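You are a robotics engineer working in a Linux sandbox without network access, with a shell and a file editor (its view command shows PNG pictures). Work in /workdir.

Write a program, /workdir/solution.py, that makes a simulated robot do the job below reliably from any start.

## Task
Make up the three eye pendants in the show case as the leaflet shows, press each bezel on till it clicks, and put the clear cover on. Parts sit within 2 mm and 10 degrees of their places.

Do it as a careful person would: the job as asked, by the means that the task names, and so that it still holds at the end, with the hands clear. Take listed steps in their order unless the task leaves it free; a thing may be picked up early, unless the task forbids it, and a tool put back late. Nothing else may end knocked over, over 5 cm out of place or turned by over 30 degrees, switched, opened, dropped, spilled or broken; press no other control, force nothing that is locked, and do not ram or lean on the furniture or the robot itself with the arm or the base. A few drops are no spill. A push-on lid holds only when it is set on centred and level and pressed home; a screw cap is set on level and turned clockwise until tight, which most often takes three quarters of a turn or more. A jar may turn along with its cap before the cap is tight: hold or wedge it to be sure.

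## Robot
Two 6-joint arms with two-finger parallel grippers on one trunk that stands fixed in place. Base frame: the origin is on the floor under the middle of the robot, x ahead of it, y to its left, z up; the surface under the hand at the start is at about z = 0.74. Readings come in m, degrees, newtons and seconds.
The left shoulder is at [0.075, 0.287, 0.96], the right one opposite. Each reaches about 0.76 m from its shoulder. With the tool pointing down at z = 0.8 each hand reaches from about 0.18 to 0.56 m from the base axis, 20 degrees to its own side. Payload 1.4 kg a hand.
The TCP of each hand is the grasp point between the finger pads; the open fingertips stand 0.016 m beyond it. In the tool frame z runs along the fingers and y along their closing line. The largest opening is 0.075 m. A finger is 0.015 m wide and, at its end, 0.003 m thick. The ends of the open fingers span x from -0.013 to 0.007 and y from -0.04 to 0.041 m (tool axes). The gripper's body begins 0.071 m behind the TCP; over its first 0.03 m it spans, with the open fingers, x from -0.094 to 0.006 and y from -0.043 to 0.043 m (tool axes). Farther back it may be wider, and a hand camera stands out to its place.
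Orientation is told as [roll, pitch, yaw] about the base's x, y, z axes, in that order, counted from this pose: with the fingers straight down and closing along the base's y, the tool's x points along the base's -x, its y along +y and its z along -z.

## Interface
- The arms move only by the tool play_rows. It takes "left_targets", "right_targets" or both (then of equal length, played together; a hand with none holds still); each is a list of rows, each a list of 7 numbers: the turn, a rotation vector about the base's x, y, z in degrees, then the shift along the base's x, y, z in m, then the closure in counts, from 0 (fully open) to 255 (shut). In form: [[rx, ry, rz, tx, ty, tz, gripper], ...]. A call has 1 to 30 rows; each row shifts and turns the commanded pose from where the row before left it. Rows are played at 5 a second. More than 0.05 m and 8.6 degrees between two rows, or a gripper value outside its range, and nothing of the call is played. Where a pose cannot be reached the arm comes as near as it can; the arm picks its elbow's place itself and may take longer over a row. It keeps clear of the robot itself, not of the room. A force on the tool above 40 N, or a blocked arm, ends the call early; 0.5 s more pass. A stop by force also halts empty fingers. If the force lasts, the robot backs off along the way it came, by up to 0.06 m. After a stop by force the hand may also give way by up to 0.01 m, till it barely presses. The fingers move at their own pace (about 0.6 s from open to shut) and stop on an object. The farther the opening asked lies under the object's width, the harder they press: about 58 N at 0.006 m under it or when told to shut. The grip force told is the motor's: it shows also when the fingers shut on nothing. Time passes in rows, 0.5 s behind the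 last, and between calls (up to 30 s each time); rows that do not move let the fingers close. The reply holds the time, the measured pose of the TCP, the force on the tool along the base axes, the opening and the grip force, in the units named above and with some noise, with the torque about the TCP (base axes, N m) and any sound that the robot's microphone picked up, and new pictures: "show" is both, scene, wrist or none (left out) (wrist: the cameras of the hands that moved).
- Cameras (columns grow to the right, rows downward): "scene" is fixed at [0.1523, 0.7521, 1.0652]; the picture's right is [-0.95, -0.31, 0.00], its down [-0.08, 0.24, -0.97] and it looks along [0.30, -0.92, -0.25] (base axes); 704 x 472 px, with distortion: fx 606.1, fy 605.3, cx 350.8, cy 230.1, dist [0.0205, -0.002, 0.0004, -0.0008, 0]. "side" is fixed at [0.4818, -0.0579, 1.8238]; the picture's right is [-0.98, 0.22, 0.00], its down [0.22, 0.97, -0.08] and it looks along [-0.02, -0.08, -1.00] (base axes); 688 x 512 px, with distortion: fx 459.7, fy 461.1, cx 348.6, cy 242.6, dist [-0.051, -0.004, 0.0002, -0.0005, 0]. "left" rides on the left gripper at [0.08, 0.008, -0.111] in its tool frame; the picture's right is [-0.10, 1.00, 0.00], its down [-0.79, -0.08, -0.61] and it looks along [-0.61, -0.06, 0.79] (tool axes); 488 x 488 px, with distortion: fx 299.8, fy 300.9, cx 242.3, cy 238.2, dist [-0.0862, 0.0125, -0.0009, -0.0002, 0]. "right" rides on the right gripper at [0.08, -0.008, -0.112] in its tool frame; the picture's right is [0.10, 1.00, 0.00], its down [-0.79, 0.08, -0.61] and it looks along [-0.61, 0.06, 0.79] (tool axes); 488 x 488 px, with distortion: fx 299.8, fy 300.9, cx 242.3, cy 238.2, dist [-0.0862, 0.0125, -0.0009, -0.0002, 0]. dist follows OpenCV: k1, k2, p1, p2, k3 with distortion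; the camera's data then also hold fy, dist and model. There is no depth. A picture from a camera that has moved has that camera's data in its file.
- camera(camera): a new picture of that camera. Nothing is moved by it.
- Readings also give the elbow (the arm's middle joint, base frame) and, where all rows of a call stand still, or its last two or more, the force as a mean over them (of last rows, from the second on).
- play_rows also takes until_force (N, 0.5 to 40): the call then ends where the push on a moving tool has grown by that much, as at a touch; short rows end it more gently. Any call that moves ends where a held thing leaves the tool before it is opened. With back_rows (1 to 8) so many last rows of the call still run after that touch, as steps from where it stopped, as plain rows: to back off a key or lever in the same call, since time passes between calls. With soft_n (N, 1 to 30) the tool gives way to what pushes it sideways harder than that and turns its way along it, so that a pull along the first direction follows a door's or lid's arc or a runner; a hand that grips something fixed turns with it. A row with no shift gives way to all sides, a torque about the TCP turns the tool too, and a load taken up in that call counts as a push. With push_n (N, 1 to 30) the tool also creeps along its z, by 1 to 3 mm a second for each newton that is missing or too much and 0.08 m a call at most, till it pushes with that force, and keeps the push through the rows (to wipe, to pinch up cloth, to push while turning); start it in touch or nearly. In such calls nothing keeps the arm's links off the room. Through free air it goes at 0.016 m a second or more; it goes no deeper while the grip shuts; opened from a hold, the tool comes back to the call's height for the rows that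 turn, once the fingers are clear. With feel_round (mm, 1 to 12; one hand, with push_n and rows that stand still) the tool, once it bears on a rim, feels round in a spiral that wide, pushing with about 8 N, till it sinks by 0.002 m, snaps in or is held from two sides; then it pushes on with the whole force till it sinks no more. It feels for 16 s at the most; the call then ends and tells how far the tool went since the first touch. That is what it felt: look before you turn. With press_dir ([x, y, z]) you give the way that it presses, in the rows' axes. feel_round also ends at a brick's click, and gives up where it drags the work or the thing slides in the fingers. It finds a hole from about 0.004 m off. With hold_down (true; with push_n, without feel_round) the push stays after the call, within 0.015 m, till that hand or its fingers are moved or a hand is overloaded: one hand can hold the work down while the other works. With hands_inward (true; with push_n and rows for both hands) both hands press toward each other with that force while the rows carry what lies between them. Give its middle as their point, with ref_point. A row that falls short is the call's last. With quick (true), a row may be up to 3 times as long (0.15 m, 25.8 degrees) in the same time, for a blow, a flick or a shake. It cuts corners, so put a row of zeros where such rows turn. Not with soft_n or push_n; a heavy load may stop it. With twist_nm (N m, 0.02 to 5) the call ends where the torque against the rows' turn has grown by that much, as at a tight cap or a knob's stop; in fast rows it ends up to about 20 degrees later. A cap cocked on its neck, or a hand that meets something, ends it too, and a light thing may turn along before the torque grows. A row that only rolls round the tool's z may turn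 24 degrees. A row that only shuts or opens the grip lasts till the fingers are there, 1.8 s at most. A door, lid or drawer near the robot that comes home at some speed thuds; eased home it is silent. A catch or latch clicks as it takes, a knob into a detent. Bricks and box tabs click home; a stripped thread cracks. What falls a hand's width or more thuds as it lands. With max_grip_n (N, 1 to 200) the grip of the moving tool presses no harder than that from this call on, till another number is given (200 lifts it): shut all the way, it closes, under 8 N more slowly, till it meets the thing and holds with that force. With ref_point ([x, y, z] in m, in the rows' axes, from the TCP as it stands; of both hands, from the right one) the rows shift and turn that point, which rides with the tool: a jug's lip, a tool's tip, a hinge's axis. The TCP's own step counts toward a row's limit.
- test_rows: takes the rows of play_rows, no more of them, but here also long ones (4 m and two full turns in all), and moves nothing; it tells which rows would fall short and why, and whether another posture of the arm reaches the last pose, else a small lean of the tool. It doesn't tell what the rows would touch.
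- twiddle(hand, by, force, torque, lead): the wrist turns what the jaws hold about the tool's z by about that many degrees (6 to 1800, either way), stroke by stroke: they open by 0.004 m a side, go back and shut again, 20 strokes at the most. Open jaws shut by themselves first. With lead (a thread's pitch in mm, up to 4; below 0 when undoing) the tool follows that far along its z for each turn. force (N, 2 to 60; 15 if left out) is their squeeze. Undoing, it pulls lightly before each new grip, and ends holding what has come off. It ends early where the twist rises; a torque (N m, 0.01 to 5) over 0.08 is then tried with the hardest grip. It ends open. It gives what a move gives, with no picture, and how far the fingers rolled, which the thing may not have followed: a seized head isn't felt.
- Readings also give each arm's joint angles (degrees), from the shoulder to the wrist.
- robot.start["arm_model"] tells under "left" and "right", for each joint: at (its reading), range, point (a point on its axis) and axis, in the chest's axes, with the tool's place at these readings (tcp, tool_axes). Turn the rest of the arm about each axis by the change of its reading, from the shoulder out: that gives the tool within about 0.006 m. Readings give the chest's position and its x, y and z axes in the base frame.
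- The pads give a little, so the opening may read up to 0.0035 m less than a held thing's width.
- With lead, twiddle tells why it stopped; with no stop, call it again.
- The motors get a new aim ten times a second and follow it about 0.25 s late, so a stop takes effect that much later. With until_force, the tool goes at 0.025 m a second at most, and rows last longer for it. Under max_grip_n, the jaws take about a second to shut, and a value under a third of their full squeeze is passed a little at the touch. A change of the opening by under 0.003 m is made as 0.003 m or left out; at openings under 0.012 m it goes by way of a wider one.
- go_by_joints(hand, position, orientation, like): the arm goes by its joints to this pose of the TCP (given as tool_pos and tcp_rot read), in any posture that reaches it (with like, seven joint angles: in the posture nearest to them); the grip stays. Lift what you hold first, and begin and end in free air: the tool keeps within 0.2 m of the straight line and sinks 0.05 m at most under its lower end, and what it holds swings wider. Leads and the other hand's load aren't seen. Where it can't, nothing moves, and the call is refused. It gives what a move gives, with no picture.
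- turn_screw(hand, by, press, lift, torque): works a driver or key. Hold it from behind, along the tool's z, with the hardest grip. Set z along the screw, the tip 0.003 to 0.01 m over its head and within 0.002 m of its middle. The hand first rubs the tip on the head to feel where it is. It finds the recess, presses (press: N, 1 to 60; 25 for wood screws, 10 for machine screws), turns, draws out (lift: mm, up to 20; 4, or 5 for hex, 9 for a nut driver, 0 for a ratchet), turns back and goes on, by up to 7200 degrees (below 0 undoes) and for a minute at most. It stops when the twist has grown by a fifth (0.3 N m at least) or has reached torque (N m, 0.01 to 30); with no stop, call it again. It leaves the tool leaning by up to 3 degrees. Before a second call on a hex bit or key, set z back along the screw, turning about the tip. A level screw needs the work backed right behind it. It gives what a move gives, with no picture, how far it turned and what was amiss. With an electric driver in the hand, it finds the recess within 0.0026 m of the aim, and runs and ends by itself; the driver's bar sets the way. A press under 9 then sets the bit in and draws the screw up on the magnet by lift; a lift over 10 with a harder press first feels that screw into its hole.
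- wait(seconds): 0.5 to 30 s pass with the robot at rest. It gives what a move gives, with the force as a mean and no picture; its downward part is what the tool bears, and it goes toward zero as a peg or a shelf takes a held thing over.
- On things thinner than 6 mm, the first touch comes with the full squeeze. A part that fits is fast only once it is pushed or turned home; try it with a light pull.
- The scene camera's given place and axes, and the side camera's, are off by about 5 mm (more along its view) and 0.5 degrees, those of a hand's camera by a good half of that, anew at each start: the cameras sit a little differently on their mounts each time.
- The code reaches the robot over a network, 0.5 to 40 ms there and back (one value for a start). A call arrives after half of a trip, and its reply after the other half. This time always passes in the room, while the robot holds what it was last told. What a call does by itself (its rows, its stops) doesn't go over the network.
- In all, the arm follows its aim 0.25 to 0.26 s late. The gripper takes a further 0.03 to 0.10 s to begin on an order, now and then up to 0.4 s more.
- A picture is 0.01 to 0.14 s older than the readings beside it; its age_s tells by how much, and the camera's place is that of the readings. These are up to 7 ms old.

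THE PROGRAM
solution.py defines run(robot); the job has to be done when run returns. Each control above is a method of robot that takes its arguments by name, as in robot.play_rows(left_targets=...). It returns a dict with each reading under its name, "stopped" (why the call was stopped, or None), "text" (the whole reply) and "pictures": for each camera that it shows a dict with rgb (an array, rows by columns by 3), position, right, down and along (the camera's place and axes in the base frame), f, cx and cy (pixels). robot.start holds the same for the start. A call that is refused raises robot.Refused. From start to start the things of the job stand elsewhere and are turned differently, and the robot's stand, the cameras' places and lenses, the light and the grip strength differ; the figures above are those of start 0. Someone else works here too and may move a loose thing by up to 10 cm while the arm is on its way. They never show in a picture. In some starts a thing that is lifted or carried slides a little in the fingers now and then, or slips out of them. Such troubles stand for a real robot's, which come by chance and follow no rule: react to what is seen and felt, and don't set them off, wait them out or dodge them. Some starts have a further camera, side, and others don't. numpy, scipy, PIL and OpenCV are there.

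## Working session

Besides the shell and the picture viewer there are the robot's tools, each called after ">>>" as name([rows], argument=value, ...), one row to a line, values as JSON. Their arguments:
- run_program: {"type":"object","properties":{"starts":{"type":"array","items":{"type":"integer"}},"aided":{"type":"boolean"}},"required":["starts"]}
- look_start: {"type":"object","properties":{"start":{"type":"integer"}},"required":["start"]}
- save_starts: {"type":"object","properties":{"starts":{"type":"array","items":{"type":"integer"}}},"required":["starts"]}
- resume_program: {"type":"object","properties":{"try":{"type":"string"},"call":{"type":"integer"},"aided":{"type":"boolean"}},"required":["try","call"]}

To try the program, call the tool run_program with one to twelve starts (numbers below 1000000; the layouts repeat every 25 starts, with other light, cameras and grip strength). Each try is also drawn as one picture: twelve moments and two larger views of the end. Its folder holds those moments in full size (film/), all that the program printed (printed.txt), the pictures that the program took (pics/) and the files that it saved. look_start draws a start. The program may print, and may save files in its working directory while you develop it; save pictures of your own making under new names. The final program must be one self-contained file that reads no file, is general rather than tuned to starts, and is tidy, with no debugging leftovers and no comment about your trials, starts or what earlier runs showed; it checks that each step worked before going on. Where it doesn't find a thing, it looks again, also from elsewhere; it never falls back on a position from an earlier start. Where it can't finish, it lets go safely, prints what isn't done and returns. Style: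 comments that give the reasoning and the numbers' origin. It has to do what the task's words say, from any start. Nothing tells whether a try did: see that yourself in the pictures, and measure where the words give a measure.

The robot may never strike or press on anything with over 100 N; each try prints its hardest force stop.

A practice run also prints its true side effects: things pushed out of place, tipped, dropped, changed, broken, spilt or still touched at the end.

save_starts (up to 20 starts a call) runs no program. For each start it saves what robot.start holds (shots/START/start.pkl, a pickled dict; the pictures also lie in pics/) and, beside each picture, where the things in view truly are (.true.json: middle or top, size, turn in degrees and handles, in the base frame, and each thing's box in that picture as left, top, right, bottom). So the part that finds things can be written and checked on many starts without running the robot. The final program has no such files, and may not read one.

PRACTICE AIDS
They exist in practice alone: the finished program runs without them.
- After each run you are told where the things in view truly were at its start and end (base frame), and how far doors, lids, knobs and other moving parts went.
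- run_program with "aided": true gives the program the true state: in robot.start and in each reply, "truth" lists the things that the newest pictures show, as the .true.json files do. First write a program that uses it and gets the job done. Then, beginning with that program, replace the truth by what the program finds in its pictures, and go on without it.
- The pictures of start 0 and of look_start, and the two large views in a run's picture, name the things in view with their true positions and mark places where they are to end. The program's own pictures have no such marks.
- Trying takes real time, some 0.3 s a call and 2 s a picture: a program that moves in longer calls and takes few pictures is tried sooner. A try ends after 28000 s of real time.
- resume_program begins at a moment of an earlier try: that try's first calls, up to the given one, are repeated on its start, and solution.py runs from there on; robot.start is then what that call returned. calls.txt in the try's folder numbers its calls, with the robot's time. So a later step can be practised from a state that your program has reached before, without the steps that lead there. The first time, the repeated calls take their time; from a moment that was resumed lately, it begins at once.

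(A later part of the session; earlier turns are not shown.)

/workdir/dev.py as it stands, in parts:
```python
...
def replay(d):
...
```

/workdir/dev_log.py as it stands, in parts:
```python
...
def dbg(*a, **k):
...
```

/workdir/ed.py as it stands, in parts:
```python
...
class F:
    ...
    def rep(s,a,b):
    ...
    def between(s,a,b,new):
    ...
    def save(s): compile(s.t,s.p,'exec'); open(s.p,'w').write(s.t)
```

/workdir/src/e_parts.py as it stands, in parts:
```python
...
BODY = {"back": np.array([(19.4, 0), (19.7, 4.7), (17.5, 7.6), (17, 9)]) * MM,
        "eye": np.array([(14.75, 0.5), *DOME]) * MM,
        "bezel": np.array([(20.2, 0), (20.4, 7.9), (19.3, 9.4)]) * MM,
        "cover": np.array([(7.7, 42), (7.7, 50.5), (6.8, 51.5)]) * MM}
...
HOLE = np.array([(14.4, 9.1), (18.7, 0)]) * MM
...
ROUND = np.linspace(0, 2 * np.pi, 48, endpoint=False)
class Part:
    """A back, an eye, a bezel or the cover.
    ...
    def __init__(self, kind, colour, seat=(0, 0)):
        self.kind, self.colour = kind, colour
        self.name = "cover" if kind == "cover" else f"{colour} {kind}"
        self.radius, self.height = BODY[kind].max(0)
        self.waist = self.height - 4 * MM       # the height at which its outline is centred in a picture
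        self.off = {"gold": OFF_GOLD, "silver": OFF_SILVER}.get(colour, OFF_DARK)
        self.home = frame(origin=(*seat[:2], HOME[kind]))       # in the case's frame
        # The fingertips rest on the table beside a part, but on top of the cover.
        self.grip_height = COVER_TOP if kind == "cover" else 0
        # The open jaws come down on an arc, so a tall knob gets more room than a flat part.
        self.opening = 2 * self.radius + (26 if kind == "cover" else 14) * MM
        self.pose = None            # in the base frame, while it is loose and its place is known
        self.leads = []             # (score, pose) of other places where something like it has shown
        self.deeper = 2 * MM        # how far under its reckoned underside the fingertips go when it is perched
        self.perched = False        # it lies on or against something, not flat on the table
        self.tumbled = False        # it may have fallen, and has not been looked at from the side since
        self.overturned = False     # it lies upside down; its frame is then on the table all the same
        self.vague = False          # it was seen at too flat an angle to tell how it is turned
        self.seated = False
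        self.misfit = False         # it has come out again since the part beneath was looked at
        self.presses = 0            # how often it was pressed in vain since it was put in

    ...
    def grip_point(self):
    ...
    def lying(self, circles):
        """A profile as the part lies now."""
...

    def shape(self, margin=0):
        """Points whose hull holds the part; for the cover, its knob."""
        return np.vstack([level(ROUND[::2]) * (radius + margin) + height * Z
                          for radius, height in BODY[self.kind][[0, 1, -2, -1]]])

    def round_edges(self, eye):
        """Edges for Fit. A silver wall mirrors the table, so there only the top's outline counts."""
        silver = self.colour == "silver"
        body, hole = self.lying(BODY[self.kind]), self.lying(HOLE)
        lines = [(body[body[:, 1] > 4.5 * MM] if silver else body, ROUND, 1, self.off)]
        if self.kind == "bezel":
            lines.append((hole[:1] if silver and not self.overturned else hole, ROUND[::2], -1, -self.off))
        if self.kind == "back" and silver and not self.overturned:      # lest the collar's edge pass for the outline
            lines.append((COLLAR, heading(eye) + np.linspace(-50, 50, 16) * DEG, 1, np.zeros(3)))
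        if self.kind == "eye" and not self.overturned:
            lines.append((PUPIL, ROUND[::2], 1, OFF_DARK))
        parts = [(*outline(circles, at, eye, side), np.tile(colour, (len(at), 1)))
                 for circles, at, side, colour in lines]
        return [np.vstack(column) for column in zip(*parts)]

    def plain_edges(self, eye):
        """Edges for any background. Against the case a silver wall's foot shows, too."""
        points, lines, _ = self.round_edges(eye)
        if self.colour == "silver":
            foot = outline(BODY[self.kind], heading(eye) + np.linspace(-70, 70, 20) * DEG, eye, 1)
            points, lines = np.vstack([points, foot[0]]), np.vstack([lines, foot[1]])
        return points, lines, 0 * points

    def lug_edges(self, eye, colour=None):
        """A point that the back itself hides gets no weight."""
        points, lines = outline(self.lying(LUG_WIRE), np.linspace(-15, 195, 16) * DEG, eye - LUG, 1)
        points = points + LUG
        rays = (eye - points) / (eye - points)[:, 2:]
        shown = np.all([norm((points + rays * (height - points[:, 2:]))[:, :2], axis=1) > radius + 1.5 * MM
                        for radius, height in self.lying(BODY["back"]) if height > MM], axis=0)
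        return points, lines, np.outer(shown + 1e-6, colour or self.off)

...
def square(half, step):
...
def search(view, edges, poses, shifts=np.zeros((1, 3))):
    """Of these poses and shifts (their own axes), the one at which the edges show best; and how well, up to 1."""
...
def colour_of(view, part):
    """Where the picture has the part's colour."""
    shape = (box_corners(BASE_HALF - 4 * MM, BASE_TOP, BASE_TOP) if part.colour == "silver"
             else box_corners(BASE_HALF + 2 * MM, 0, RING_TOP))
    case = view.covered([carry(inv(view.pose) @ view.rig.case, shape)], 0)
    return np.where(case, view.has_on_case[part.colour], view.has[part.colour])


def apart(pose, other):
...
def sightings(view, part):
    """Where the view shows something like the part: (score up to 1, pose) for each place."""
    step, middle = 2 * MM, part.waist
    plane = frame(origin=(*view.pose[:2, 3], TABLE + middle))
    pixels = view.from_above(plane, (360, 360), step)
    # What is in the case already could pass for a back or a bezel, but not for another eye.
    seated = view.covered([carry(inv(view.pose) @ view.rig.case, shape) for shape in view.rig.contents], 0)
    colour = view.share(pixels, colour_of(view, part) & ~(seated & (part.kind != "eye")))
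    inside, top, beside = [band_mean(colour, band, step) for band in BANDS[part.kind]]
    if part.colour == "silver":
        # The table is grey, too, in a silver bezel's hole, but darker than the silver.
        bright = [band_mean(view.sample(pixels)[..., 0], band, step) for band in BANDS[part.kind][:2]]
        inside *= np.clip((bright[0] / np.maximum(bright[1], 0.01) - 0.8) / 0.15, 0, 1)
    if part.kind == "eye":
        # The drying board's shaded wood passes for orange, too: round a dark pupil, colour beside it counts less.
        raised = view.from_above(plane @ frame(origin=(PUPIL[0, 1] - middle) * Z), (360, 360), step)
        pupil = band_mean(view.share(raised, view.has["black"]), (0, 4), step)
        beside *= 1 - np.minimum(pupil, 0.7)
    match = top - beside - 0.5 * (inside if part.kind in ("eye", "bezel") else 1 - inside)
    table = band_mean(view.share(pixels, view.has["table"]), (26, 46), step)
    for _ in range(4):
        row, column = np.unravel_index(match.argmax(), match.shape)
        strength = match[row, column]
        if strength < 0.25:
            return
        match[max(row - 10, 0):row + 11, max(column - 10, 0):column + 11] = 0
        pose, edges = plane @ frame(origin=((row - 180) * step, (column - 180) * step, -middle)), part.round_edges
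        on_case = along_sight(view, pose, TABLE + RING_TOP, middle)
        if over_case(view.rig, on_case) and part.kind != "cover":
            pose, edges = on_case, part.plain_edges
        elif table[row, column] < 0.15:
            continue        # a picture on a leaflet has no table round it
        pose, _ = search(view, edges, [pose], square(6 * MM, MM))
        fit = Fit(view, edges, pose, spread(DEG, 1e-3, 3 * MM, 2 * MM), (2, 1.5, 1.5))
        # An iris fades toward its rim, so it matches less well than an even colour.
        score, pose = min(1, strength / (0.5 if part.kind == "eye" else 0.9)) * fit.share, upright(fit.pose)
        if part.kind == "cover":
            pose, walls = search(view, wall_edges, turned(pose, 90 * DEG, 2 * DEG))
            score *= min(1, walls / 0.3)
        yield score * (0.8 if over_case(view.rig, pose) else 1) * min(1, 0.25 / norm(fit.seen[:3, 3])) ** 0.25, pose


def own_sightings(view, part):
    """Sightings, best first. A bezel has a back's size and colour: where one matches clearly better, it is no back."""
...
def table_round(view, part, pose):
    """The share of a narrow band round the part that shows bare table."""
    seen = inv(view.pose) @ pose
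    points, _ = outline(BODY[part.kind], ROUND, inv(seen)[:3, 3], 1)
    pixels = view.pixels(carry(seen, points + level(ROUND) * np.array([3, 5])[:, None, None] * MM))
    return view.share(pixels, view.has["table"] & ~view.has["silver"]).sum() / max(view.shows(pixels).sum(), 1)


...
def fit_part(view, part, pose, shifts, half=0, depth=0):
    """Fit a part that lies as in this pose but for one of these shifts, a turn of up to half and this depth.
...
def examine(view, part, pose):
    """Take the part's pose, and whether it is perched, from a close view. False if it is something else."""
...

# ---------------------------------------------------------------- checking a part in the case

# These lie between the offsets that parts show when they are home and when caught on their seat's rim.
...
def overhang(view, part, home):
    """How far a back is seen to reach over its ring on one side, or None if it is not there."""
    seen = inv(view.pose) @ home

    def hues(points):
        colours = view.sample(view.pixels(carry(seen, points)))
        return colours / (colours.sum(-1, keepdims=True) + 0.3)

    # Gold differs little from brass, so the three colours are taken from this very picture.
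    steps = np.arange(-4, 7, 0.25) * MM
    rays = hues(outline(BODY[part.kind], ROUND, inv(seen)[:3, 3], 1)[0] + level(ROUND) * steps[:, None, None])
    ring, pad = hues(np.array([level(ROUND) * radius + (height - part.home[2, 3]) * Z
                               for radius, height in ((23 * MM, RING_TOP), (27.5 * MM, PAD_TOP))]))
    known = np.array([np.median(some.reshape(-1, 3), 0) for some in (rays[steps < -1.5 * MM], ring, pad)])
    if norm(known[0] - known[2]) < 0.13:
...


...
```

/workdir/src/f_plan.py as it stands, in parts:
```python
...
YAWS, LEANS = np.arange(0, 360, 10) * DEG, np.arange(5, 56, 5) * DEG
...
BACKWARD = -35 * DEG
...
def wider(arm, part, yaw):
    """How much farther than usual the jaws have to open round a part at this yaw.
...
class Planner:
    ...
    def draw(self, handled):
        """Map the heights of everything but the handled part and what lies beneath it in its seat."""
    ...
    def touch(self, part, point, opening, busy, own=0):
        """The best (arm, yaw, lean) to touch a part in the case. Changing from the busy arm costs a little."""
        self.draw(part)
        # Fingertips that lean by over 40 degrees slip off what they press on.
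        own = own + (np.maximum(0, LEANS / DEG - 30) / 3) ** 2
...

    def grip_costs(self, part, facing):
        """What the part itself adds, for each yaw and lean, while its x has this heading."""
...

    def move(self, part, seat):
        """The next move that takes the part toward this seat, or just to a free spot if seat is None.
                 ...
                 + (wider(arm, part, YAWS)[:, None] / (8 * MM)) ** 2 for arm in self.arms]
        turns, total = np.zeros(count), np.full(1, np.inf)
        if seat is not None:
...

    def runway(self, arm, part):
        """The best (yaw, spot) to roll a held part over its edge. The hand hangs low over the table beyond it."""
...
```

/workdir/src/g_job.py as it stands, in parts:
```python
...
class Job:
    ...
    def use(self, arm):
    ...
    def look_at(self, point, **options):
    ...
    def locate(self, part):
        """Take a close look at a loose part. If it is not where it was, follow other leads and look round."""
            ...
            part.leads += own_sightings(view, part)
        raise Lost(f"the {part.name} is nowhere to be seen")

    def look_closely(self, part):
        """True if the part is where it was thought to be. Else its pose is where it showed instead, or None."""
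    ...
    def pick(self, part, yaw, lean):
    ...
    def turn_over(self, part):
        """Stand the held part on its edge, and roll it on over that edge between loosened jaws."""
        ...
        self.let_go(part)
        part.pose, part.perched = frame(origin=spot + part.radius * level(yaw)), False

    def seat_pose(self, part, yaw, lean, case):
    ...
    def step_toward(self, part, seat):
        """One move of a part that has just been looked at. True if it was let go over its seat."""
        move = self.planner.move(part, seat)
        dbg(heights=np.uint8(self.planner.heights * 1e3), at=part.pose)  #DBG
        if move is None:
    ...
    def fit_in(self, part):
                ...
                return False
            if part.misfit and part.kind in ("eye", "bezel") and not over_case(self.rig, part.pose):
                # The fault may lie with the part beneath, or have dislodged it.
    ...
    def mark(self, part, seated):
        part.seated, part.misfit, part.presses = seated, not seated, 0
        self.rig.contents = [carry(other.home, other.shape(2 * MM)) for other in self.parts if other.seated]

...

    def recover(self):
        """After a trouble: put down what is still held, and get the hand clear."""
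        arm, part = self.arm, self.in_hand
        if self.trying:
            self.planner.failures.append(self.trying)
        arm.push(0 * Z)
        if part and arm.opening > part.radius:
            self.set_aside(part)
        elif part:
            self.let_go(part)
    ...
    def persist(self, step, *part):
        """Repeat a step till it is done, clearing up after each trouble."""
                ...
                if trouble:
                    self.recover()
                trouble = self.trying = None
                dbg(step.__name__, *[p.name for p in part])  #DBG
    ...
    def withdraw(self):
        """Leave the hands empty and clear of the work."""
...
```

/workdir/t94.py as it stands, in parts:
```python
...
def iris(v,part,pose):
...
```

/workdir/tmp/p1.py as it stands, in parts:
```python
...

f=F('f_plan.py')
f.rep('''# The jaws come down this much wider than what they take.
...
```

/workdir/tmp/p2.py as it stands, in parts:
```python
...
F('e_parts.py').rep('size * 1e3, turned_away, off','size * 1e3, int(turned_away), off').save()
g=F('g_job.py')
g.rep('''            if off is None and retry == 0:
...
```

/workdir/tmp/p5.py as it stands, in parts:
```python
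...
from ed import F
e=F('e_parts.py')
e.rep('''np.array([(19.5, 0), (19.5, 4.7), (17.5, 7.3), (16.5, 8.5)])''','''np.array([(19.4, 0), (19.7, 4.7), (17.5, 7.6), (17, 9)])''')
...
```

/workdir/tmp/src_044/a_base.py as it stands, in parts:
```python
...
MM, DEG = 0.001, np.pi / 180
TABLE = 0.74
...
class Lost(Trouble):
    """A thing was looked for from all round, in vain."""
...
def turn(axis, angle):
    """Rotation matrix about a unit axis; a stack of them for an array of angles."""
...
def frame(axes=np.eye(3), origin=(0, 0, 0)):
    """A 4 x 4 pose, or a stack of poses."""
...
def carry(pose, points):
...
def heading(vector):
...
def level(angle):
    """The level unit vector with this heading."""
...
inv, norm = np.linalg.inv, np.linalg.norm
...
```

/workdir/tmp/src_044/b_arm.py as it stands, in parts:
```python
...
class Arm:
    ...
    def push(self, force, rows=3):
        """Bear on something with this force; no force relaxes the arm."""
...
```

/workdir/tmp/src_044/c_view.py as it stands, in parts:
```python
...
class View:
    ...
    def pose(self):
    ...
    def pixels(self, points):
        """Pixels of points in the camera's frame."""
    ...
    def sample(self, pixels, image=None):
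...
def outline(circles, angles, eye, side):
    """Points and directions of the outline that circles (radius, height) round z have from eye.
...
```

```bash
cd /workdir && cat dev.py && cat > t100.py <<'E'
"examine with the upright model on overturned parts"
from dev import *
for d in sys.argv[1:]:
    L,rig,views=replay('runs/'+d); W={n:k for n,a,k in L['notes'] if k.get('stage')=='side'}; i=0
    for v in views:
        if v.n not in W: continue
        k=W[v.n]; col,kind=k['part'].split(); i+=1
        if k['state']!='down': continue
        p=Part(kind,col)
        S=[s for s in own_sightings(v,p) if apart(s[1],k['pose'])<.03]
        r=[]
        if S:
            f=fit_part(v,p,S[0][1],square(4*MM,MM),np.pi if kind=='back' else 8*DEG,8*MM); r=[round(S[0][0],2),examine(v,p,S[0][1]),round(f.share,2),round(f.lug,2)]
        if kind=='eye':
            P=frame(origin=k['pose'][:3,3]); px=v.pixels(carry(inv(v.pose)@P,np.array([[0,0,.0105]])+square(4*MM,2*MM)))
            r.append(np.median(v.sample(px),0).round(2))
        print(d[-3:],v.n,k['part'],*r)
E
python -W ignore t100.py 048_start251 048_start256; sed -n 1,200p src/c_view.py | grep -n "has" | head -30
```

```text
"""offline helpers: program namespace + rebuilding rig/views from logs"""
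import glob,sys,os,pickle,cv2,numpy as np
from data import *
from sheet import sheet
np.set_printoptions(precision=2,suppress=True,linewidth=190)
def dbg(*a,**k): pass
for f in sorted(glob.glob('/workdir/src/[a-z]_*.py')): exec(compile(open(f).read(),f,'exec'))
class Stub:
    def __init__(s,L): s.start=L['start']
def rebuild(L):
    robot=Stub(L); arms={n:Arm(robot,n) for n in('left','right')}; rig=Rig(robot,arms.values()); views=[]
    for n,(name,kw,r) in enumerate(L['calls'],1):
        if 'time' in r:
            for a in arms.values(): a.read(r)
        for c in r.get('pictures',{}):
            if c in arms: v=View(rig,arms[c],pic(L,n,c)); v.n=n; v.truth=r.get('truth',[]); views.append(v)
    return rig,arms,views
def show(v,fits=(),sc=2,mask=None,crop=None,gain=150):
    im=np.clip(255*np.clip(v.image[...,::-1]*gain/255,0,1)**.8,0,255).astype(np.uint8); im=cv2.resize(im,None,fx=sc,fy=sc,interpolation=cv2.INTER_CUBIC)
    if mask is not None: cv2.drawContours(im,cv2.findContours(cv2.resize(mask.astype(np.uint8),None,fx=sc,fy=sc,interpolation=0),1,1)[0],-1,(255,255,0))
    for f in fits:
        for p,u,m,s in zip(*f.trace):
            if s: cv2.circle(im,tuple(np.round(((p+.5)*sc-.5)*8).astype(int)),8,(0,255,0) if u and abs(m)<.8 else (255,0,255),-1,cv2.LINE_AA,3)
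    if crop is not None: im=cv2.getRectSubPix(im,(int(crop[2]*sc),int(crop[3]*sc)),(float(crop[0]*sc),float(crop[1]*sc)))
    return im
def truths(L):
    "all truth entries seen, by name"
    out={}
    for r in [L['start']]+[c[2] for c in L['calls']]:
        for t in r.get('truth',[]): out.setdefault((t['name'],tuple(np.round(t['centre'],2))),t)
    return list(out.values())
def calibrated(d):
    L=load(d); rig,arms,views=rebuild(L); rig.state,rig.doubt=[x.copy() for x in pickle.load(open('/workdir/tmp/rigs.pkl','rb'))[d]]
    for v in views: v.hand=v.hand_mask()
    return L,rig,arms,views
KEYS=['back gold','eye green','back silver','eye blue','back black','eye orange','cover','bezel gold','bezel silver','bezel black']
def true_parts(L):
    "key -> truth; order of the truth lists gives the colour (needs all in view somewhere)"
    lists=[r['truth'] for r in [L['start']]+[c[2] for c in L['calls']] if r.get('truth')]
    key=lambda t:(t['name'],tuple(np.round(t['centre'],2)))
    out={}
    for name,keys in(('locket back',KEYS[0:6:2]),('locket eye',KEYS[1:6:2]),('snap bezel',KEYS[7:]),('case cover',['cover']),('show case',['case'])):
        items={key(t):t for l in lists for t in l if t['name']==name}
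        before={k:set() for k in items}
        for l in lists:
            ks=[key(t) for t in l if t['name']==name]
            for i,k in enumerate(ks): before[k]|=set(ks[:i])
        for _ in range(3):
            for k in before: before[k]|=set().union(*[before[j] for j in before[k]])
        for kk,k in zip(keys,sorted(items,key=lambda k:len(before[k]))): out[kk]=items[k]
    return out
def replay(d):
    "views with the rig state that the run had then"
    L=load(d); rig,arms,views=rebuild(L); S={n:k['rig'] for n,a,k in L['notes'] if 'rig' in k}
    def each():
        for v in views:
            if v.n in S: rig.state=S[v.n].copy()
            v.hand=v.hand_mask(); yield v
    return L,rig,each()
251 94 gold back 0.98 True 0.98 0.78
251 96 gold back 0.92 True 0.9 0.67
251 98 gold back 0.92 True 0.94 0.3
48:        """The readings at which the tool truly has this pose."""
115:    """A picture of a hand's camera, scaled so that the blue-grey table has TABLE_COLOUR."""
136:        self.has = {
145:        # Against the case, gold has to be told from brass and black from dark red, but all grey is silver.
146:        self.has_on_case = self.has | {Traceback (most recent call last):
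  File "/workdir/t100.py", line 16, in <module>
    r.append(np.median(v.sample(px),0).round(2))
                       ~~~~~~~~^^^^
  File "/workdir/src/c_view.py", line 165, in sample
    return cv2.remap(self.image if image is None else image, np.float32(pixels), None,
           ~~~~~~~~~^^^^^^^^^^^^^^^^^^^^^^^^^^^^^^^^^^^^^^^^^^^^^^^^^^^^^^^^^^^^^^^^^^
                     cv2.INTER_CUBIC, borderMode=cv2.BORDER_REPLICATE)
                     ^^^^^^^^^^^^^^^^^^^^^^^^^^^^^^^^^^^^^^^^^^^^^^^^^
cv2.error: OpenCV(4.12.0) /io/opencv/modules/imgproc/src/imgwarp.cpp:1821: error: (-215:Assertion failed) ((map1.type() == CV_32FC2 || map1.type() == CV_16SC2) && map2.empty()) || (map1.type() == CV_32FC1 && map2.type() == CV_32FC1) in function 'remap'
```

```bash
cd /workdir && sed -n '/^class View/,/^class Fit/p' src/c_view.py
```

```text
class View:
    """A picture of a hand's camera, scaled so that the blue-grey table has TABLE_COLOUR."""

    def __init__(self, rig, arm, picture):
        self.rig, self.arm, self.q, self.opening = rig, arm, arm.q.copy(), arm.opening
        self.focal = np.array([picture["f"], picture.get("fy", picture["f"])])
        self.centre = np.array([picture["cx"], picture["cy"]])
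        self.dist = np.array(picture.get("dist", np.zeros(5)), float)
        rgb = picture["rgb"].astype(np.float32)
        self.size = np.array(rgb.shape[1::-1])
        self.hand = self.hand_mask()
        # The table is the bluest large thing in sight.
        colours = cv2.blur(rgb, (5, 5))[~self.hand][::7]
        colours = colours[colours[:, 2] > 0.5 * np.percentile(colours[:, 2], 90)]
        blueness = np.log((colours[:, 2] + 1) / (colours[:, 0] + 1))
        table = np.median(colours[blueness > np.percentile(blueness, 93) - 0.15], 0)
        self.image = rgb * (TABLE_COLOUR / np.maximum(table, 1))
        # The limits lie round each material's measured colour, with room for warm and cold light.
        red, green, blue = np.moveaxis(np.maximum(cv2.GaussianBlur(self.image, None, 0.6), 0.004), -1, 0)
        blueness = np.log(blue / red)
        around = cv2.medianBlur(np.uint8(np.clip(blueness + 0.5, 0, 1)[::4, ::4] * 255), 41) / 255 - 0.5
        grey = (blueness > -0.6) & (red > 0.3)
        self.has = {
            "table": (blueness > -0.08) & (blueness < 0.6) & (green < 1.1 * blue) & (blue > 0.3),
            "red": (red > 2.4 * green + 0.02) & (red > 1.8 * blue),
            "gold": (green > 0.5 * red) & (green < red) & (blue < 0.45 * red) & (red > 0.2),
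            "silver": grey & (cv2.resize(around, rgb.shape[1::-1]) - blueness > 0.08),
            "black": np.maximum(red, blue) < 0.27,
            "green": (green > 1.15 * red) & (green > 1.15 * blue) & (green > 0.1),
            "blue": (blue > 1.75 * red) & (blue > 0.2),
            "orange": (green > 0.35 * red) & (green < 0.76 * red) & (blue < 0.32 * red) & (red > 0.25)}
        # Against the case, gold has to be told from brass and black from dark red, but all grey is silver.
        self.has_on_case = self.has | {
            "gold": (green > 0.62 * red) & (green < 0.92 * red) & (blue < 0.36 * red) & (red > 0.2),
            "silver": grey,
            "black": (np.maximum(red, blue) < 0.25) & (red < 2 * blue + 0.03)}

    @property
    def pose(self):
        return self.rig.camera(self.arm, self.q)

    def pixels(self, points):
        """Pixels of points in the camera's frame."""
        flat = np.clip(points[..., :2] / np.maximum(points[..., 2:], 1e-3), -1.4, 1.4)
        x, y, r2 = flat[..., 0], flat[..., 1], (flat**2).sum(-1)
        k1, k2, p1, p2, k3 = self.dist
        bulge = 1 + r2 * (k1 + r2 * (k2 + r2 * k3))
        return np.stack([x * bulge + 2 * p1 * x * y + p2 * (r2 + 2 * x * x),
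                         y * bulge + p1 * (r2 + 2 * y * y) + 2 * p2 * x * y], -1) * self.focal + self.centre

    def sample(self, pixels, image=None):
        return cv2.remap(self.image if image is None else image, np.float32(pixels), None,
                         cv2.INTER_CUBIC, borderMode=cv2.BORDER_REPLICATE)

    def share(self, pixels, mask):
        """A mask's value at these pixels, from 0 to 1; 0 where the picture does not show them."""
        return cv2.remap(np.float32(mask & ~self.hand), np.float32(pixels), None, cv2.INTER_LINEAR)

    def shows(self, pixels, hidden=None):
        """Whether these pixels are in the picture and not hidden (by the hand, if no mask is given)."""
        at = np.clip(np.round(pixels).astype(int), 0, self.size - 1)
        hidden = self.hand if hidden is None else hidden
        return ((pixels > 2) & (pixels < self.size - 3)).all(-1) & ~hidden[at[..., 1], at[..., 0]]

    def covered(self, shapes, margin):
        """Mask of these convex shapes (each a set of points in the camera's frame), widened by pixels."""
        mask = np.zeros(self.size[::-1], np.uint8)
        for points in shapes:
            cv2.fillConvexPoly(mask, cv2.convexHull(np.round(self.pixels(points)).astype(np.int32)), 1)
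        return cv2.dilate(mask, np.ones((2 * margin + 1,) * 2)) > 0

    def hand_mask(self):
        fingers = hand_outline(self.opening + 1e-4)
        fingers = fingers[fingers[:, 0] < 0.01]
        body = [(x, y, z) for x in (-0.094, 0.008) for y in (-0.075, 0.075) for z in (-0.052, -0.11)]
        shapes = (fingers[fingers[:, 1] < 0], fingers[fingers[:, 1] > 0], body)
        return self.covered([carry(inv(self.rig.mount(self.arm)), shape) for shape in shapes], 2)

    def from_above(self, plane, shape, step):
        """Pixels of a grid on this plane's x and y, with the plane's origin in its middle."""
        rows, columns = [(np.arange(count) - count // 2) * step for count in shape]
        seen = inv(self.pose) @ plane
        return np.float32(self.pixels(
            seen[:3, 3] + rows[:, None, None] * seen[:3, 0] + columns[:, None] * seen[:3, 1]))

    def find_edges(self, pixels, normals, colours, reach):
        """The strongest edge within reach pixels of each point, across its line, and its strength.

        A row of colours weighs red, green and blue to something that rises along the normal;
        a row of zeros stands for any change.
        """
        steps = np.arange(-reach - 1.5, reach + 1.6, 0.5)
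        line = pixels[:, None] + steps[:, None] * normals[:, None]
        beside = normals[:, None, ::-1] * [1, -1]
        profile = (self.sample(line - beside) + self.sample(line) + self.sample(line + beside)) / 3
        change, steps = profile[:, 4:] - profile[:, :-4], steps[2:-2]
        rise = np.where(colours.any(1)[:, None], (change * colours[:, None]).sum(-1), norm(change, axis=-1))
        peaks = (rise[:, 1:-1] >= rise[:, :-2]) & (rise[:, 1:-1] >= rise[:, 2:])
        best = np.argmax(peaks * rise[:, 1:-1] * np.exp(-0.7 * (steps[1:-1] / reach) ** 2), 1)
        each = np.arange(len(best))
        before, top, after = (rise[each, best + k] for k in range(3))
        finer = np.clip((before - after) / np.minimum(2 * (before - 2 * top + after), -1e-6), -1, 1)
        return pixels + (steps[best + 1] + 0.5 * finer)[:, None] * normals, top * peaks[each, best]


class Fit:
```

```bash
cd /workdir && sed -i 's/np.median(v.sample(px),0)/np.median(v.sample(px[None])[0],0)/' t100.py && python -W ignore t100.py 048_start251 048_start256
```

```text
251 94 gold back 0.98 True 0.98 0.78
251 96 gold back 0.92 True 0.9 0.67
251 98 gold back 0.92 True 0.94 0.3
251 132 green eye [0.15 0.11 0.04]
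251 134 green eye [0.2  0.17 0.12]
251 136 green eye [0.16 0.13 0.05]
251 170 gold bezel 0.75 True 0.74 1
251 172 gold bezel 0.68 True 0.68 1
251 174 gold bezel 0.67 True 0.65 1
251 207 silver back 0.69 True 0.77 0.32
251 209 silver back 0.77 False 0.75 0.16
251 211 silver back 0.55 True 0.64 0.92
251 247 blue eye [0.21 0.15 0.06]
251 249 blue eye [0.54 0.54 0.54]
251 251 blue eye [0.16 0.12 0.04]
251 285 silver bezel 0.67 False 0.54 1
251 287 silver bezel 0.68 True 0.68 1
251 289 silver bezel 0.68 True 0.69 1
251 327 black back 0.96 True 0.96 0.98
251 329 black back 0.53 True 0.94 0.96
251 331 black back 0.96 True 0.96 0.98
251 365 orange eye [0.19 0.13 0.04]
251 367 orange eye [0.18 0.14 0.08]
251 369 orange eye [0.16 0.13 0.05]
251 405 black bezel 0.68 True 0.71 1
251 407 black bezel 0.69 True 0.69 1
251 409 black bezel 0.69 True 0.69 1
256 88 gold back 0.96 True 0.98 0.82
256 90 gold back 0.81 False 0.79 0.24
256 92 gold back 0.79 True 0.92 0.55
256 129 green eye [0.13 0.1  0.04]
256 131 green eye [0.18 0.16 0.05]
256 133 green eye [0.17 0.15 0.07]
256 169 gold bezel 0.76 True 0.72 1
256 171 gold bezel 0.49 True 0.6 1
256 173 gold bezel 0.64 True 0.62 1
256 212 silver back 0.75 True 0.8 0.94
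256 214 silver back 0.77 True 0.77 0.93
256 216 silver back 0.69 False 0.75 0.09
256 296 black back 1.0 True 0.98 1.0
256 298 black back 1.0 True 1.0 0.99
256 300 black back 0.98 True 0.98 0.93
256 339 orange eye [0.17 0.12 0.03]
256 341 orange eye [0.17 0.14 0.04]
256 343 orange eye [0.15 0.12 0.04]
256 377 black bezel 0.71 True 0.72 1
256 379 black bezel 0.69 True 0.68 1
256 381 black bezel 0.72 True 0.75 1
```

```bash
cd /workdir && cat ed.py && cat > tmp/edit.py <<'E'
import sys; sys.path.insert(0,'/workdir')
from ed import F
f=F('e_parts.py')
f.rep('''        self.tumbled = False        # it may have fallen, and has not been looked at from the side since
        self.overturned = False     # it lies upside down; its frame is then on the table all the same
''','''        self.tumbled = False        # it may have fallen, and has not been looked at from the side since
        self.overturned = False     # it lies upside down; its frame is on the table all the same
''')
f.rep('''    def shape(self, margin=0):''','''    @property
    def body(self):
        return self.lying(BODY[self.kind])

    def shape(self, margin=0):''')
f.rep('''for radius, height in BODY[self.kind][[0, 1, -2, -1]]])''','''for radius, height in self.body[[0, 1, -2, -1]]])''')
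f.rep('''        body, hole = self.lying(BODY[self.kind]), self.lying(HOLE)
''','''        body, hole = self.body, self.lying(HOLE)
''')
f.rep('foot = outline(BODY[self.kind], heading','foot = outline(self.body, heading')
f.rep('''for radius, height in self.lying(BODY["back"]) if height > MM]''','''for radius, height in self.body if height > MM]''')
f.rep('''    """Where the picture has the part's colour."""
''','''    """Where the picture has the part's colour. Every eye's underside is nearly black."""
    colour = "black" if part.kind == "eye" and part.overturned else part.colour
''')
f.rep('''if part.colour == "silver"
             else box_corners''','''if colour == "silver"
             else box_corners''')
f.rep('view.has_on_case[part.colour], view.has[part.colour])','view.has_on_case[colour], view.has[colour])')
f.rep('''    step, middle = 2 * MM, part.waist
''','''    step, middle, iris = 2 * MM, part.waist, part.kind == "eye" and not part.overturned
''')
f.rep('could pass for a back or a bezel, but not for another eye.','could pass for a loose part, but not for another eye\'s iris.')
f.rep('~(seated & (part.kind != "eye"))','~(seated & (not iris))')
f.rep('''    if part.kind == "eye":
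        # The drying board's''','''    if iris:
        # The drying board's''')
f.rep('inside if part.kind in ("eye", "bezel") else','inside if iris or part.kind == "bezel" else')
f.rep('(0.5 if part.kind == "eye" else 0.9)','(0.5 if iris else 0.9)')
f.rep('points, _ = outline(BODY[part.kind], ROUND, inv(seen)[:3, 3], 1)','points, _ = outline(part.body, ROUND, inv(seen)[:3, 3], 1)')
f.rep('hues(outline(BODY[part.kind], ROUND','hues(outline(part.body, ROUND')
f.rep('''    if part.kind == "eye":
        # An iris is over''','''    if part.kind == "eye" and not part.overturned:
        # An iris is over''')
f.rep('''# ---------------------------------------------------------------- checking a part in the case
''','''def tell_side(views, part):
    """Take from two slanting views which way up a back or a bezel lies.

    A bezel's hole is wider at its foot, and a back's lug sits low. The right way scores 0.2 or more higher.
    """
    scores = []
    for overturned in (False, True):
        part.overturned = overturned
        fits = [fit_part(view, part, part.pose, square(8 * MM, MM), depth=8 * MM) for view in views]
        scores.append(sum(fit.share for fit in fits) if part.kind == "bezel" else max(
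            sum(search(view, part.lug_edges, [frame(axes, fit.pose[:3, 3])])[1] for view, fit in zip(views, fits))
            for axes in turn(Z, np.arange(0, 360, 2) * DEG)))
    dbg("   side", part.name, *scores)  #DBG
    part.overturned, part.tumbled = scores[1] > scores[0] + 0.1, False


# ---------------------------------------------------------------- checking a part in the case
''')
f.save()

f=F('f_plan.py')
f.rep('''    def move(self, part, seat):''','''    def picks(self, part):
        """For each arm, yaw and lean, the cost of picking the part up where it lies."""
        self.draw(part)
        own = self.grip_costs(part, heading(part.pose[:3, 0]))
        if part.perched:        # close along the line that it is tilted about
            own += (30 * (level(YAWS + np.pi / 2) @ part.pose[:3, 2]) ** 2 * 4)[:, None]
        height = max(part.grip_point[2] + 2 * MM, TABLE) if part.perched else TABLE + part.grip_height
        return np.array([self.costs(arm, (*part.grip_point[:2], height), part.opening)[0] + own
                         + (wider(arm, part, YAWS)[:, None] / (8 * MM)) ** 2 for arm in self.arms])

    def move(self, part, seat):''')
f.between('''        self.draw(part)
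        count, opening, facing''','''        turns, total = ''','''        picks = self.picks(part)
        count, opening, facing = len(YAWS), part.opening, heading(part.pose[:3, 0])
        ahead = (np.arange(count)[:, None] + np.arange(count)) % count      # [turn, yaw] -> yaw after it
''')
f.rep('''    def runway(self, arm, part):''','''    def upending(self, part):
        """The best (arm, yaw, lean) to take a part that is to be stood on its far edge, or None."""
        # From 40 degrees forward to BACKWARD makes most of a right angle. A back's lug has to be uppermost then.
        costs = np.where(LEANS > 37 * DEG, self.picks(part), np.inf)
        if part.kind == "back":
            costs += 8 * (level(YAWS) @ part.pose[:3, 1] > 0)[:, None]
        arm, yaw, lean = np.unravel_index(costs.argmin(), costs.shape)
        return (self.arms[arm], YAWS[yaw], LEANS[lean]) if np.isfinite(costs.min()) else None

    def runway(self, arm, part):''')
f.save()

f=F('g_job.py')
f.rep('''        raise Lost(f"the {part.name} is nowhere to be seen")

    def look_closely''','''        if part.kind == "eye":      # it may lie on its dome, so the next search is for its other side
            part.overturned = not part.overturned
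        raise Lost(f"the {part.name} is nowhere to be seen")

    def look_closely''')
f.rep('''        part.pose, part.perched = frame(origin=spot + part.radius * level(yaw)), False
''','''        part.pose, part.overturned, part.tumbled = frame(origin=spot + part.radius * level(yaw)), False, True
''')
f.rep('''        move = self.planner.move(part, seat)
''','''        if part.overturned:
            grip, seat = None if part.perched else self.planner.upending(part), None
            if grip:
                dbg("  upend", part.name, grip[0].name, grip[1] / DEG, grip[2] / DEG)  #DBG
                self.use(grip[0])
                self.pick(part, *grip[1:])
                self.turn_over(part)
                return False
        move = self.planner.move(part, seat)
''')
f.rep('''            if part.misfit and part.kind in ("eye", "bezel") and not over_case''','''            if part.tumbled and part.kind in ("back", "bezel") and not part.perched:
                tell_side([self.look_at(part.grip_point, swing=swing * DEG, lean=25 * DEG) for swing in (40, -40)], part)
                self.locate(part)
            if part.misfit and part.kind in ("eye", "bezel") and not over_case''')
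f.rep('''        part.seated, part.misfit, part.presses = seated, not seated, 0
''','''        part.seated, part.misfit, part.tumbled, part.presses = seated, not seated, not seated, 0
''')
f.rep('''        if self.trying:
            self.planner.failures.append(self.trying)
        arm.push(0 * Z)
''','''        if self.trying:
            self.planner.failures.append(self.trying)
        for loose in parts:
            loose.tumbled = True
        arm.push(0 * Z)
''').rep('def recover(self):','def recover(self, *parts):').rep('''                    self.recover()
                trouble = self''','''                    self.recover(*part)
                trouble = self''')
f.save()
E
python tmp/edit.py && sed -n '/def move/,/turns, total/p' src/f_plan.py
```

```text
"tiny edit helper"
class F:
    def __init__(s,name): s.p='/workdir/src/'+name; s.t=open(s.p).read()
    def rep(s,a,b):
        assert s.t.count(a)==1,(s.t.count(a),a[:80]); s.t=s.t.replace(a,b); return s
    def between(s,a,b,new):
        "replace from the start of a up to (not incl.) b; b None = end"
        assert s.t.count(a)==1,(s.t.count(a),a[:80]); i=s.t.index(a); j=len(s.t) if b is None else s.t.index(b,i+1); s.t=s.t[:i]+new+s.t[j:]; return s
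    def save(s): compile(s.t,s.p,'exec'); open(s.p,'w').write(s.t)
    def move(self, part, seat):
        """The next move that takes the part toward this seat, or just to a free spot if seat is None.

        It gives (arm, yaw at the pick, lean, yaw at the end, spot or None for the seat), or None if no
        hand can take the part. The hand keeps its lean, so that the part stays level, and turns about
        the upright. Where one move doesn't do, the first leaves the part where a second will.
        """
        picks = self.picks(part)
        count, opening, facing = len(YAWS), part.opening, heading(part.pose[:3, 0])
        ahead = (np.arange(count)[:, None] + np.arange(count)) % count      # [turn, yaw] -> yaw after it
        turns, total = np.zeros(count), np.full(1, np.inf)
```

```bash
cd /workdir && python - <<'E'
from ed import F
f=F('g_job.py')
f.rep('''        part.seated, part.misfit, part.tumbled, part.presses = seated, not seated, not seated, 0
''','''        part.seated, part.overturned, part.presses = seated, False, 0
        part.misfit = part.tumbled = not seated
''').save()
E
cat dev_log.py | head -80; cat > e21.py <<'E'
real_run = run
def run(robot):
    "practice: turn some parts over on purpose, then do the job"
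    job = Job(robot); job.persist(job.survey)
    for part in job.parts:
        if part.kind == 'eye': job.persist(job.lay_flat, part)
    k = int(abs(robot.start['left_tool_pos'][0]) * 1e4) % 3
    for part in (job.parts[k], job.parts[3 + (k + 1) % 3], job.parts[6 + (k + 2) % 3]):
        try:
            job.locate(part)
            grip = job.planner.upending(part)
            if part.perched or not grip: dbg('NOFLIP', part.name); continue
            dbg('FLIP', part.name); job.use(grip[0]); job.pick(part, *grip[1:]); job.turn_over(part)
        except Trouble as t:
            dbg('TROUBLE', str(t)); job.recover(part)
    undone = list(job.parts)
    try:
        while undone:
            job.persist(job.fit_in, undone[0]); undone.pop(0)
        print("The three pendants are made up and the cover is on.")
    except Trouble as trouble:
        print(f"Stopped, because {trouble}. Not in place: {', '.join(part.name for part in undone)}.")
    job.withdraw()
E
cat build.py; python build.py e21.py
```

```text
# ---- development only
import pickle, time
NOTES = []
class Logged:
    def __init__(s, robot):
        s.robot, s.start, s.Refused, s.calls = robot, robot.start, robot.Refused, []
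    def __getattr__(s, name):
        def call(**k):
            if len(s.calls) > 1200 or sum(1 for n in NOTES if n[1][:1] == ('TROUBLE',)) > 15: raise RuntimeError('dev cap')
            r = getattr(s.robot, name)(**k)
            s.calls.append((name, k, {**r, 'pictures': {c: {a: b for a, b in p.items() if a != 'rgb'} for c, p in r.get('pictures', {}).items()}}))
            return r
        return call
def dbg(*a, **k):
    NOTES.append((len(ROBOT.calls) if ROBOT else 0, a, k))
    if a:
        with np.printoptions(precision=2, suppress=True, linewidth=200):
            print(len(ROBOT.calls) if ROBOT else 0, *[round(float(x), 2) if isinstance(x, (float, np.floating)) else x for x in a], file=OUT, flush=True)
ROBOT = None
OUT = None
_run = run
def run(robot):
    global ROBOT, OUT
    ROBOT = Logged(robot); OUT = open('out.txt', 'w'); t = time.process_time()
    try: _run(ROBOT)
    except Exception:
        import traceback; dbg('CRASH', traceback.format_exc()); print('CRASH', traceback.format_exc()[-100:])
    finally:
        dbg('cpu', time.process_time() - t)
        pickle.dump(dict(start={**robot.start, 'pictures': {c: {a: b for a, b in p.items() if a != 'rgb'} for c, p in robot.start['pictures'].items()}}, calls=ROBOT.calls, notes=NOTES), open('log.pkl', 'wb'))
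"""python build.py [final | extra.py ...]"""
import glob,sys,re
text=''.join(open(f).read().rstrip('\n')+'\n\n\n' for f in sorted(glob.glob('/workdir/src/[a-z]_*.py')))
if sys.argv[1:]==['final']:
    text=''.join(l for l in text.splitlines(True) if not l.rstrip().endswith('#DBG')).rstrip('\n')+'\n'
else:
    text+=''.join(open(f).read()+'\n' for f in sys.argv[1:])+open('/workdir/dev_log.py').read()
compile(text,'solution.py','exec'); open('/workdir/solution.py','w').write(text)
```

>>> run_program(starts=[251,256,261,262], aided=true)

```text
start 251: the program ran to its end; ended at 229 s after 145 calls; force stops 0; side effects: none; picture: runs/049_start251/film.png
truly, at the start (base frame, m): show case middle [0.563, -0.002, 0.755], turned -88.0 degrees; locket back middle [0.363, -0.213, 0.744], turned 84.0 degrees; locket eye middle [0.588, 0.269, 0.746], turned -84.0 degrees; locket back middle [0.599, -0.244, 0.744], turned 87.0 degrees; locket eye middle [0.452, 0.138, 0.746], turned -128.0 degrees; locket back middle [0.461, 0.021, 0.744], turned -108.0 degrees; locket eye middle [0.37, 0.068, 0.746], turned 81.0 degrees; case cover middle [0.643, 0.373, 0.766], turned -20.0 degrees; snap bezel middle [0.511, -0.159, 0.745], turned 132.0 degrees; snap bezel middle [0.481, -0.241, 0.745], turned 22.0 degrees; snap bezel middle [0.385, -0.086, 0.745], turned 148.0 degrees; drying board middle [0.46, 0.285, 0.747], turned -90.0 degrees
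truly, at the end (base frame, m): show case middle [0.604, -0.091, 0.755], turned -92.0 degrees; locket back middle [0.363, -0.213, 0.744], turned 84.0 degrees; locket eye middle [0.588, 0.269, 0.746], turned -84.0 degrees; locket back middle [0.319, -0.313, 0.744], turned 90.0 degrees; locket eye middle [0.452, 0.138, 0.746], turned -128.0 degrees; locket back middle [0.461, 0.021, 0.744], turned -108.0 degrees; locket eye middle [0.298, -0.025, 0.746], turned -90.0 degrees; case cover middle [0.643, 0.373, 0.766], turned -20.0 degrees; snap bezel middle [0.311, -0.176, 0.745], turned -96.0 degrees; snap bezel middle [0.481, -0.241, 0.745], turned 22.0 degrees; snap bezel middle [0.385, -0.086, 0.745], turned 148.0 degrees; drying board middle [0.46, 0.285, 0.747], turned -90.0 degrees; clay horn middle [0.45, 0.53, 0.76], turned -90.0 degrees; clay horn middle [0.508, 0.53, 0.76], turned -90.0 degrees; clay horn middle [0.566, 0.53, 0.76], turned -90.0 degrees; dragon eye middle [0.45, 0.655, 0.75], turned -65.0 degrees
CRASH  {reply['stopped'] or 'out of reach'}")
<run_path>.Trouble: the right arm was stopped: out of reach

start 256: the program ran to its end; ended at 614 s after 453 calls; force stops 0; side effects: none; picture: runs/049_start256/film.png
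truly, at the start (base frame, m): show case middle [0.546, -0.124, 0.755], turned 34.0 degrees; locket back middle [0.593, -0.257, 0.744], turned 93.0 degrees; locket eye middle [0.4, 0.105, 0.746], turned 176.0 degrees; locket back middle [0.337, -0.43, 0.744], turned -168.0 degrees; locket eye middle [0.394, 0.212, 0.746], turned -58.0 degrees; locket back middle [0.378, -0.035, 0.744], turned -149.0 degrees; locket eye middle [0.414, 0.268, 0.746], turned 0.0 degrees; case cover middle [0.579, 0.082, 0.766], turned 123.0 degrees; snap bezel middle [0.422, -0.361, 0.745], turned 150.0 degrees; snap bezel middle [0.381, -0.134, 0.745], turned 126.0 degrees; snap bezel middle [0.572, -0.368, 0.745], turned 99.0 degrees; drying board middle [0.46, 0.185, 0.747], turned -90.0 degrees; clay horn middle [0.45, 0.43, 0.76], turned -90.0 degrees; clay horn middle [0.508, 0.43, 0.76], turned -90.0 degrees
truly, at the end (base frame, m): show case middle [0.546, -0.124, 0.755], turned 34.0 degrees; locket back middle [0.286, -0.249, 0.744], turned 108.0 degrees; locket eye middle [0.4, 0.105, 0.746], turned 176.0 degrees; locket back middle [0.337, -0.43, 0.744], turned -168.0 degrees; locket eye middle [0.369, 0.347, 0.746], turned -127.0 degrees; locket back middle [0.378, -0.035, 0.744], turned -149.0 degrees; locket eye middle [0.414, 0.268, 0.746], turned 0.0 degrees; case cover middle [0.579, 0.082, 0.766], turned 123.0 degrees; snap bezel middle [0.422, -0.361, 0.745], turned 150.0 degrees; snap bezel middle [0.381, -0.134, 0.745], turned 126.0 degrees; snap bezel middle [0.278, -0.104, 0.745], turned 141.0 degrees; clay horn middle [0.45, 0.43, 0.76], turned -90.0 degrees; clay horn middle [0.508, 0.43, 0.76], turned -90.0 degrees; drying board middle [0.46, 0.185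, 0.747], turned -90.0 degrees; dragon eye middle [0.45, 0.555, 0.75], turned -65.0 degrees; clay horn middle [0.566, 0.43, 0.76], turned -90.0 degrees
Stopped, because the gold back does not go into its place. Not in place: gold back, silver back, black back, green eye, blue eye, orange eye, gold bezel, silver bezel, black bezel, cover.

start 261: the program ran to its end; ended at 1230 s after 803 calls; force stops 0; side effects: none; picture: runs/049_start261/film.png
truly, at the start (base frame, m): show case middle [0.315, 0.063, 0.755], turned -94.0 degrees; locket back middle [0.581, -0.046, 0.744], turned -17.0 degrees; locket eye middle [0.519, 0.145, 0.751], turned -127.0 degrees; locket back middle [0.507, 0.029, 0.744], turned -81.0 degrees; locket eye middle [0.653, 0.038, 0.746], turned 91.0 degrees; locket back middle [0.551, -0.199, 0.744], turned -143.0 degrees; locket eye middle [0.455, 0.304, 0.757], turned -54.0 degrees; case cover middle [0.602, 0.201, 0.766], turned -88.0 degrees; snap bezel middle [0.444, -0.234, 0.745], turned 20.0 degrees; snap bezel middle [0.434, 0.066, 0.745], turned 65.0 degrees; snap bezel middle [0.521, -0.308, 0.745], turned -170.0 degrees; drying board middle [0.471, 0.226, 0.747], turned -70.0 degrees; clay horn middle [0.5, 0.48, 0.76], turned -90.0 degrees; clay horn middle [0.558, 0.48, 0.76], turned -90.0 degrees; clay horn middle [0.616, 0.48, 0.76], turned -90.0 degrees
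truly, at the end (base frame, m): show case middle [0.315, 0.063, 0.755], turned -94.0 degrees; locket back middle [0.321, 0.12, 0.77], turned -95.0 degrees; locket eye middle [0.403, 0.189, 0.746], turned -83.0 degrees; locket back middle [0.317, 0.064, 0.77], turned -94.0 degrees; locket eye middle [0.312, 0.064, 0.778], turned 70.0 degrees; locket back middle [0.313, 0.007, 0.77], turned -94.0 degrees; locket eye middle [0.325, 0.396, 0.746], turned -59.0 degrees; case cover middle [0.602, 0.201, 0.766], turned -88.0 degrees; snap bezel middle [0.315, -0.273, 0.745], turned 178.0 degrees; snap bezel middle [0.434, 0.066, 0.745], turned 65.0 degrees; snap bezel middle [0.521, -0.308, 0.745], turned -170.0 degrees; drying board middle [0.467, 0.225, 0.747], turned -68.0 degrees; clay horn middle [0.5, 0.48, 0.76], turned -90.0 degrees; clay horn middle [0.558, 0.48, 0.76], turned -90.0 degrees; dragon eye middle [0.497, 0.609, 0.75], turned -69.0 degrees; clay horn middle [0.616, 0.48, 0.76], turned -90.0 degrees
Trying again, because the left arm was stopped: stopped in row 1 (left hand): the held thing left the tool; the commanded pose is now the measured one.
Trying again, because the left arm was stopped: stopped in row 1 (left hand): the held thing left the tool; the commanded pose is now the measured one.
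Trying again, because the blue eye does not come down in its place.
Trying again, because the orange eye is not where it was.
Trying again, because the orange eye is nowhere to be seen.
Trying again, because the orange eye is not where it was.
Trying again, because the orange eye is not where it was.
Trying again, because the orange eye is not where it was.
Trying again, because the orange eye is not where it was.
Trying again, because the orange eye is not where it was.
Trying again, because the orange eye is not where it was.
Trying again, because the orange eye is not where it was.
Trying again, because the orange eye is not where it was.
Stopped, because the orange eye is not where it was. Not in place: orange eye, gold bezel, silver bezel, black bezel, cover.

start 262: the program ran to its end; ended at 1212 s after 771 calls; force stops 0; side effects: none; picture: runs/049_start262/film.png
truly, at the start (base frame, m): show case middle [0.506, 0.008, 0.755], turned 11.0 degrees; locket back middle [0.476, -0.406, 0.744], turned 162.0 degrees; locket eye middle [0.56, 0.114, 0.746], turned -157.0 degrees; locket back middle [0.515, -0.279, 0.744], turned 180.0 degrees; locket eye middle [0.468, 0.304, 0.746], turned 75.0 degrees; locket back middle [0.381, -0.342, 0.744], turned -118.0 degrees; locket eye middle [0.372, 0.114, 0.746], turned -68.0 degrees; case cover middle [0.606, 0.276, 0.766], turned -83.0 degrees; snap bezel middle [0.558, -0.109, 0.745], turned -36.0 degrees; snap bezel middle [0.425, -0.238, 0.745], turned -174.0 degrees; snap bezel middle [0.556, -0.2, 0.745], turned -30.0 degrees; drying board middle [0.46, 0.185, 0.747], turned -90.0 degrees; clay horn middle [0.45, 0.43, 0.76], turned -90.0 degrees; clay horn middle [0.508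, 0.43, 0.76], turned -90.0 degrees; clay horn middle [0.566, 0.43, 0.76], turned -90.0 degrees; clay horn middle [0.624, 0.43, 0.76], turned -90.0 degrees
truly, at the end (base frame, m): 
Trying again, because the silver back is not where it was.
Trying again, because the silver back is not where it was.
Trying again, because the orange eye is not where it was.
Trying again, because the jaws shut to 0 mm, which is not the orange eye.
Trying again, because the jaws shut to 34 mm, which is not the orange eye.
Trying again, because the orange eye is not where it was.
Trying again, because the orange eye is nowhere to be seen.
Trying again, because the orange eye is not where it was.
Trying again, because the orange eye is not where it was.
Trying again, because the orange eye is not where it was.
Trying again, because the orange eye is not where it was.
Trying again, because the orange eye is not where it was.
Stopped, because the orange eye is not where it was. Not in place: orange eye, gold bezel, silver bezel, black bezel, cover.
```

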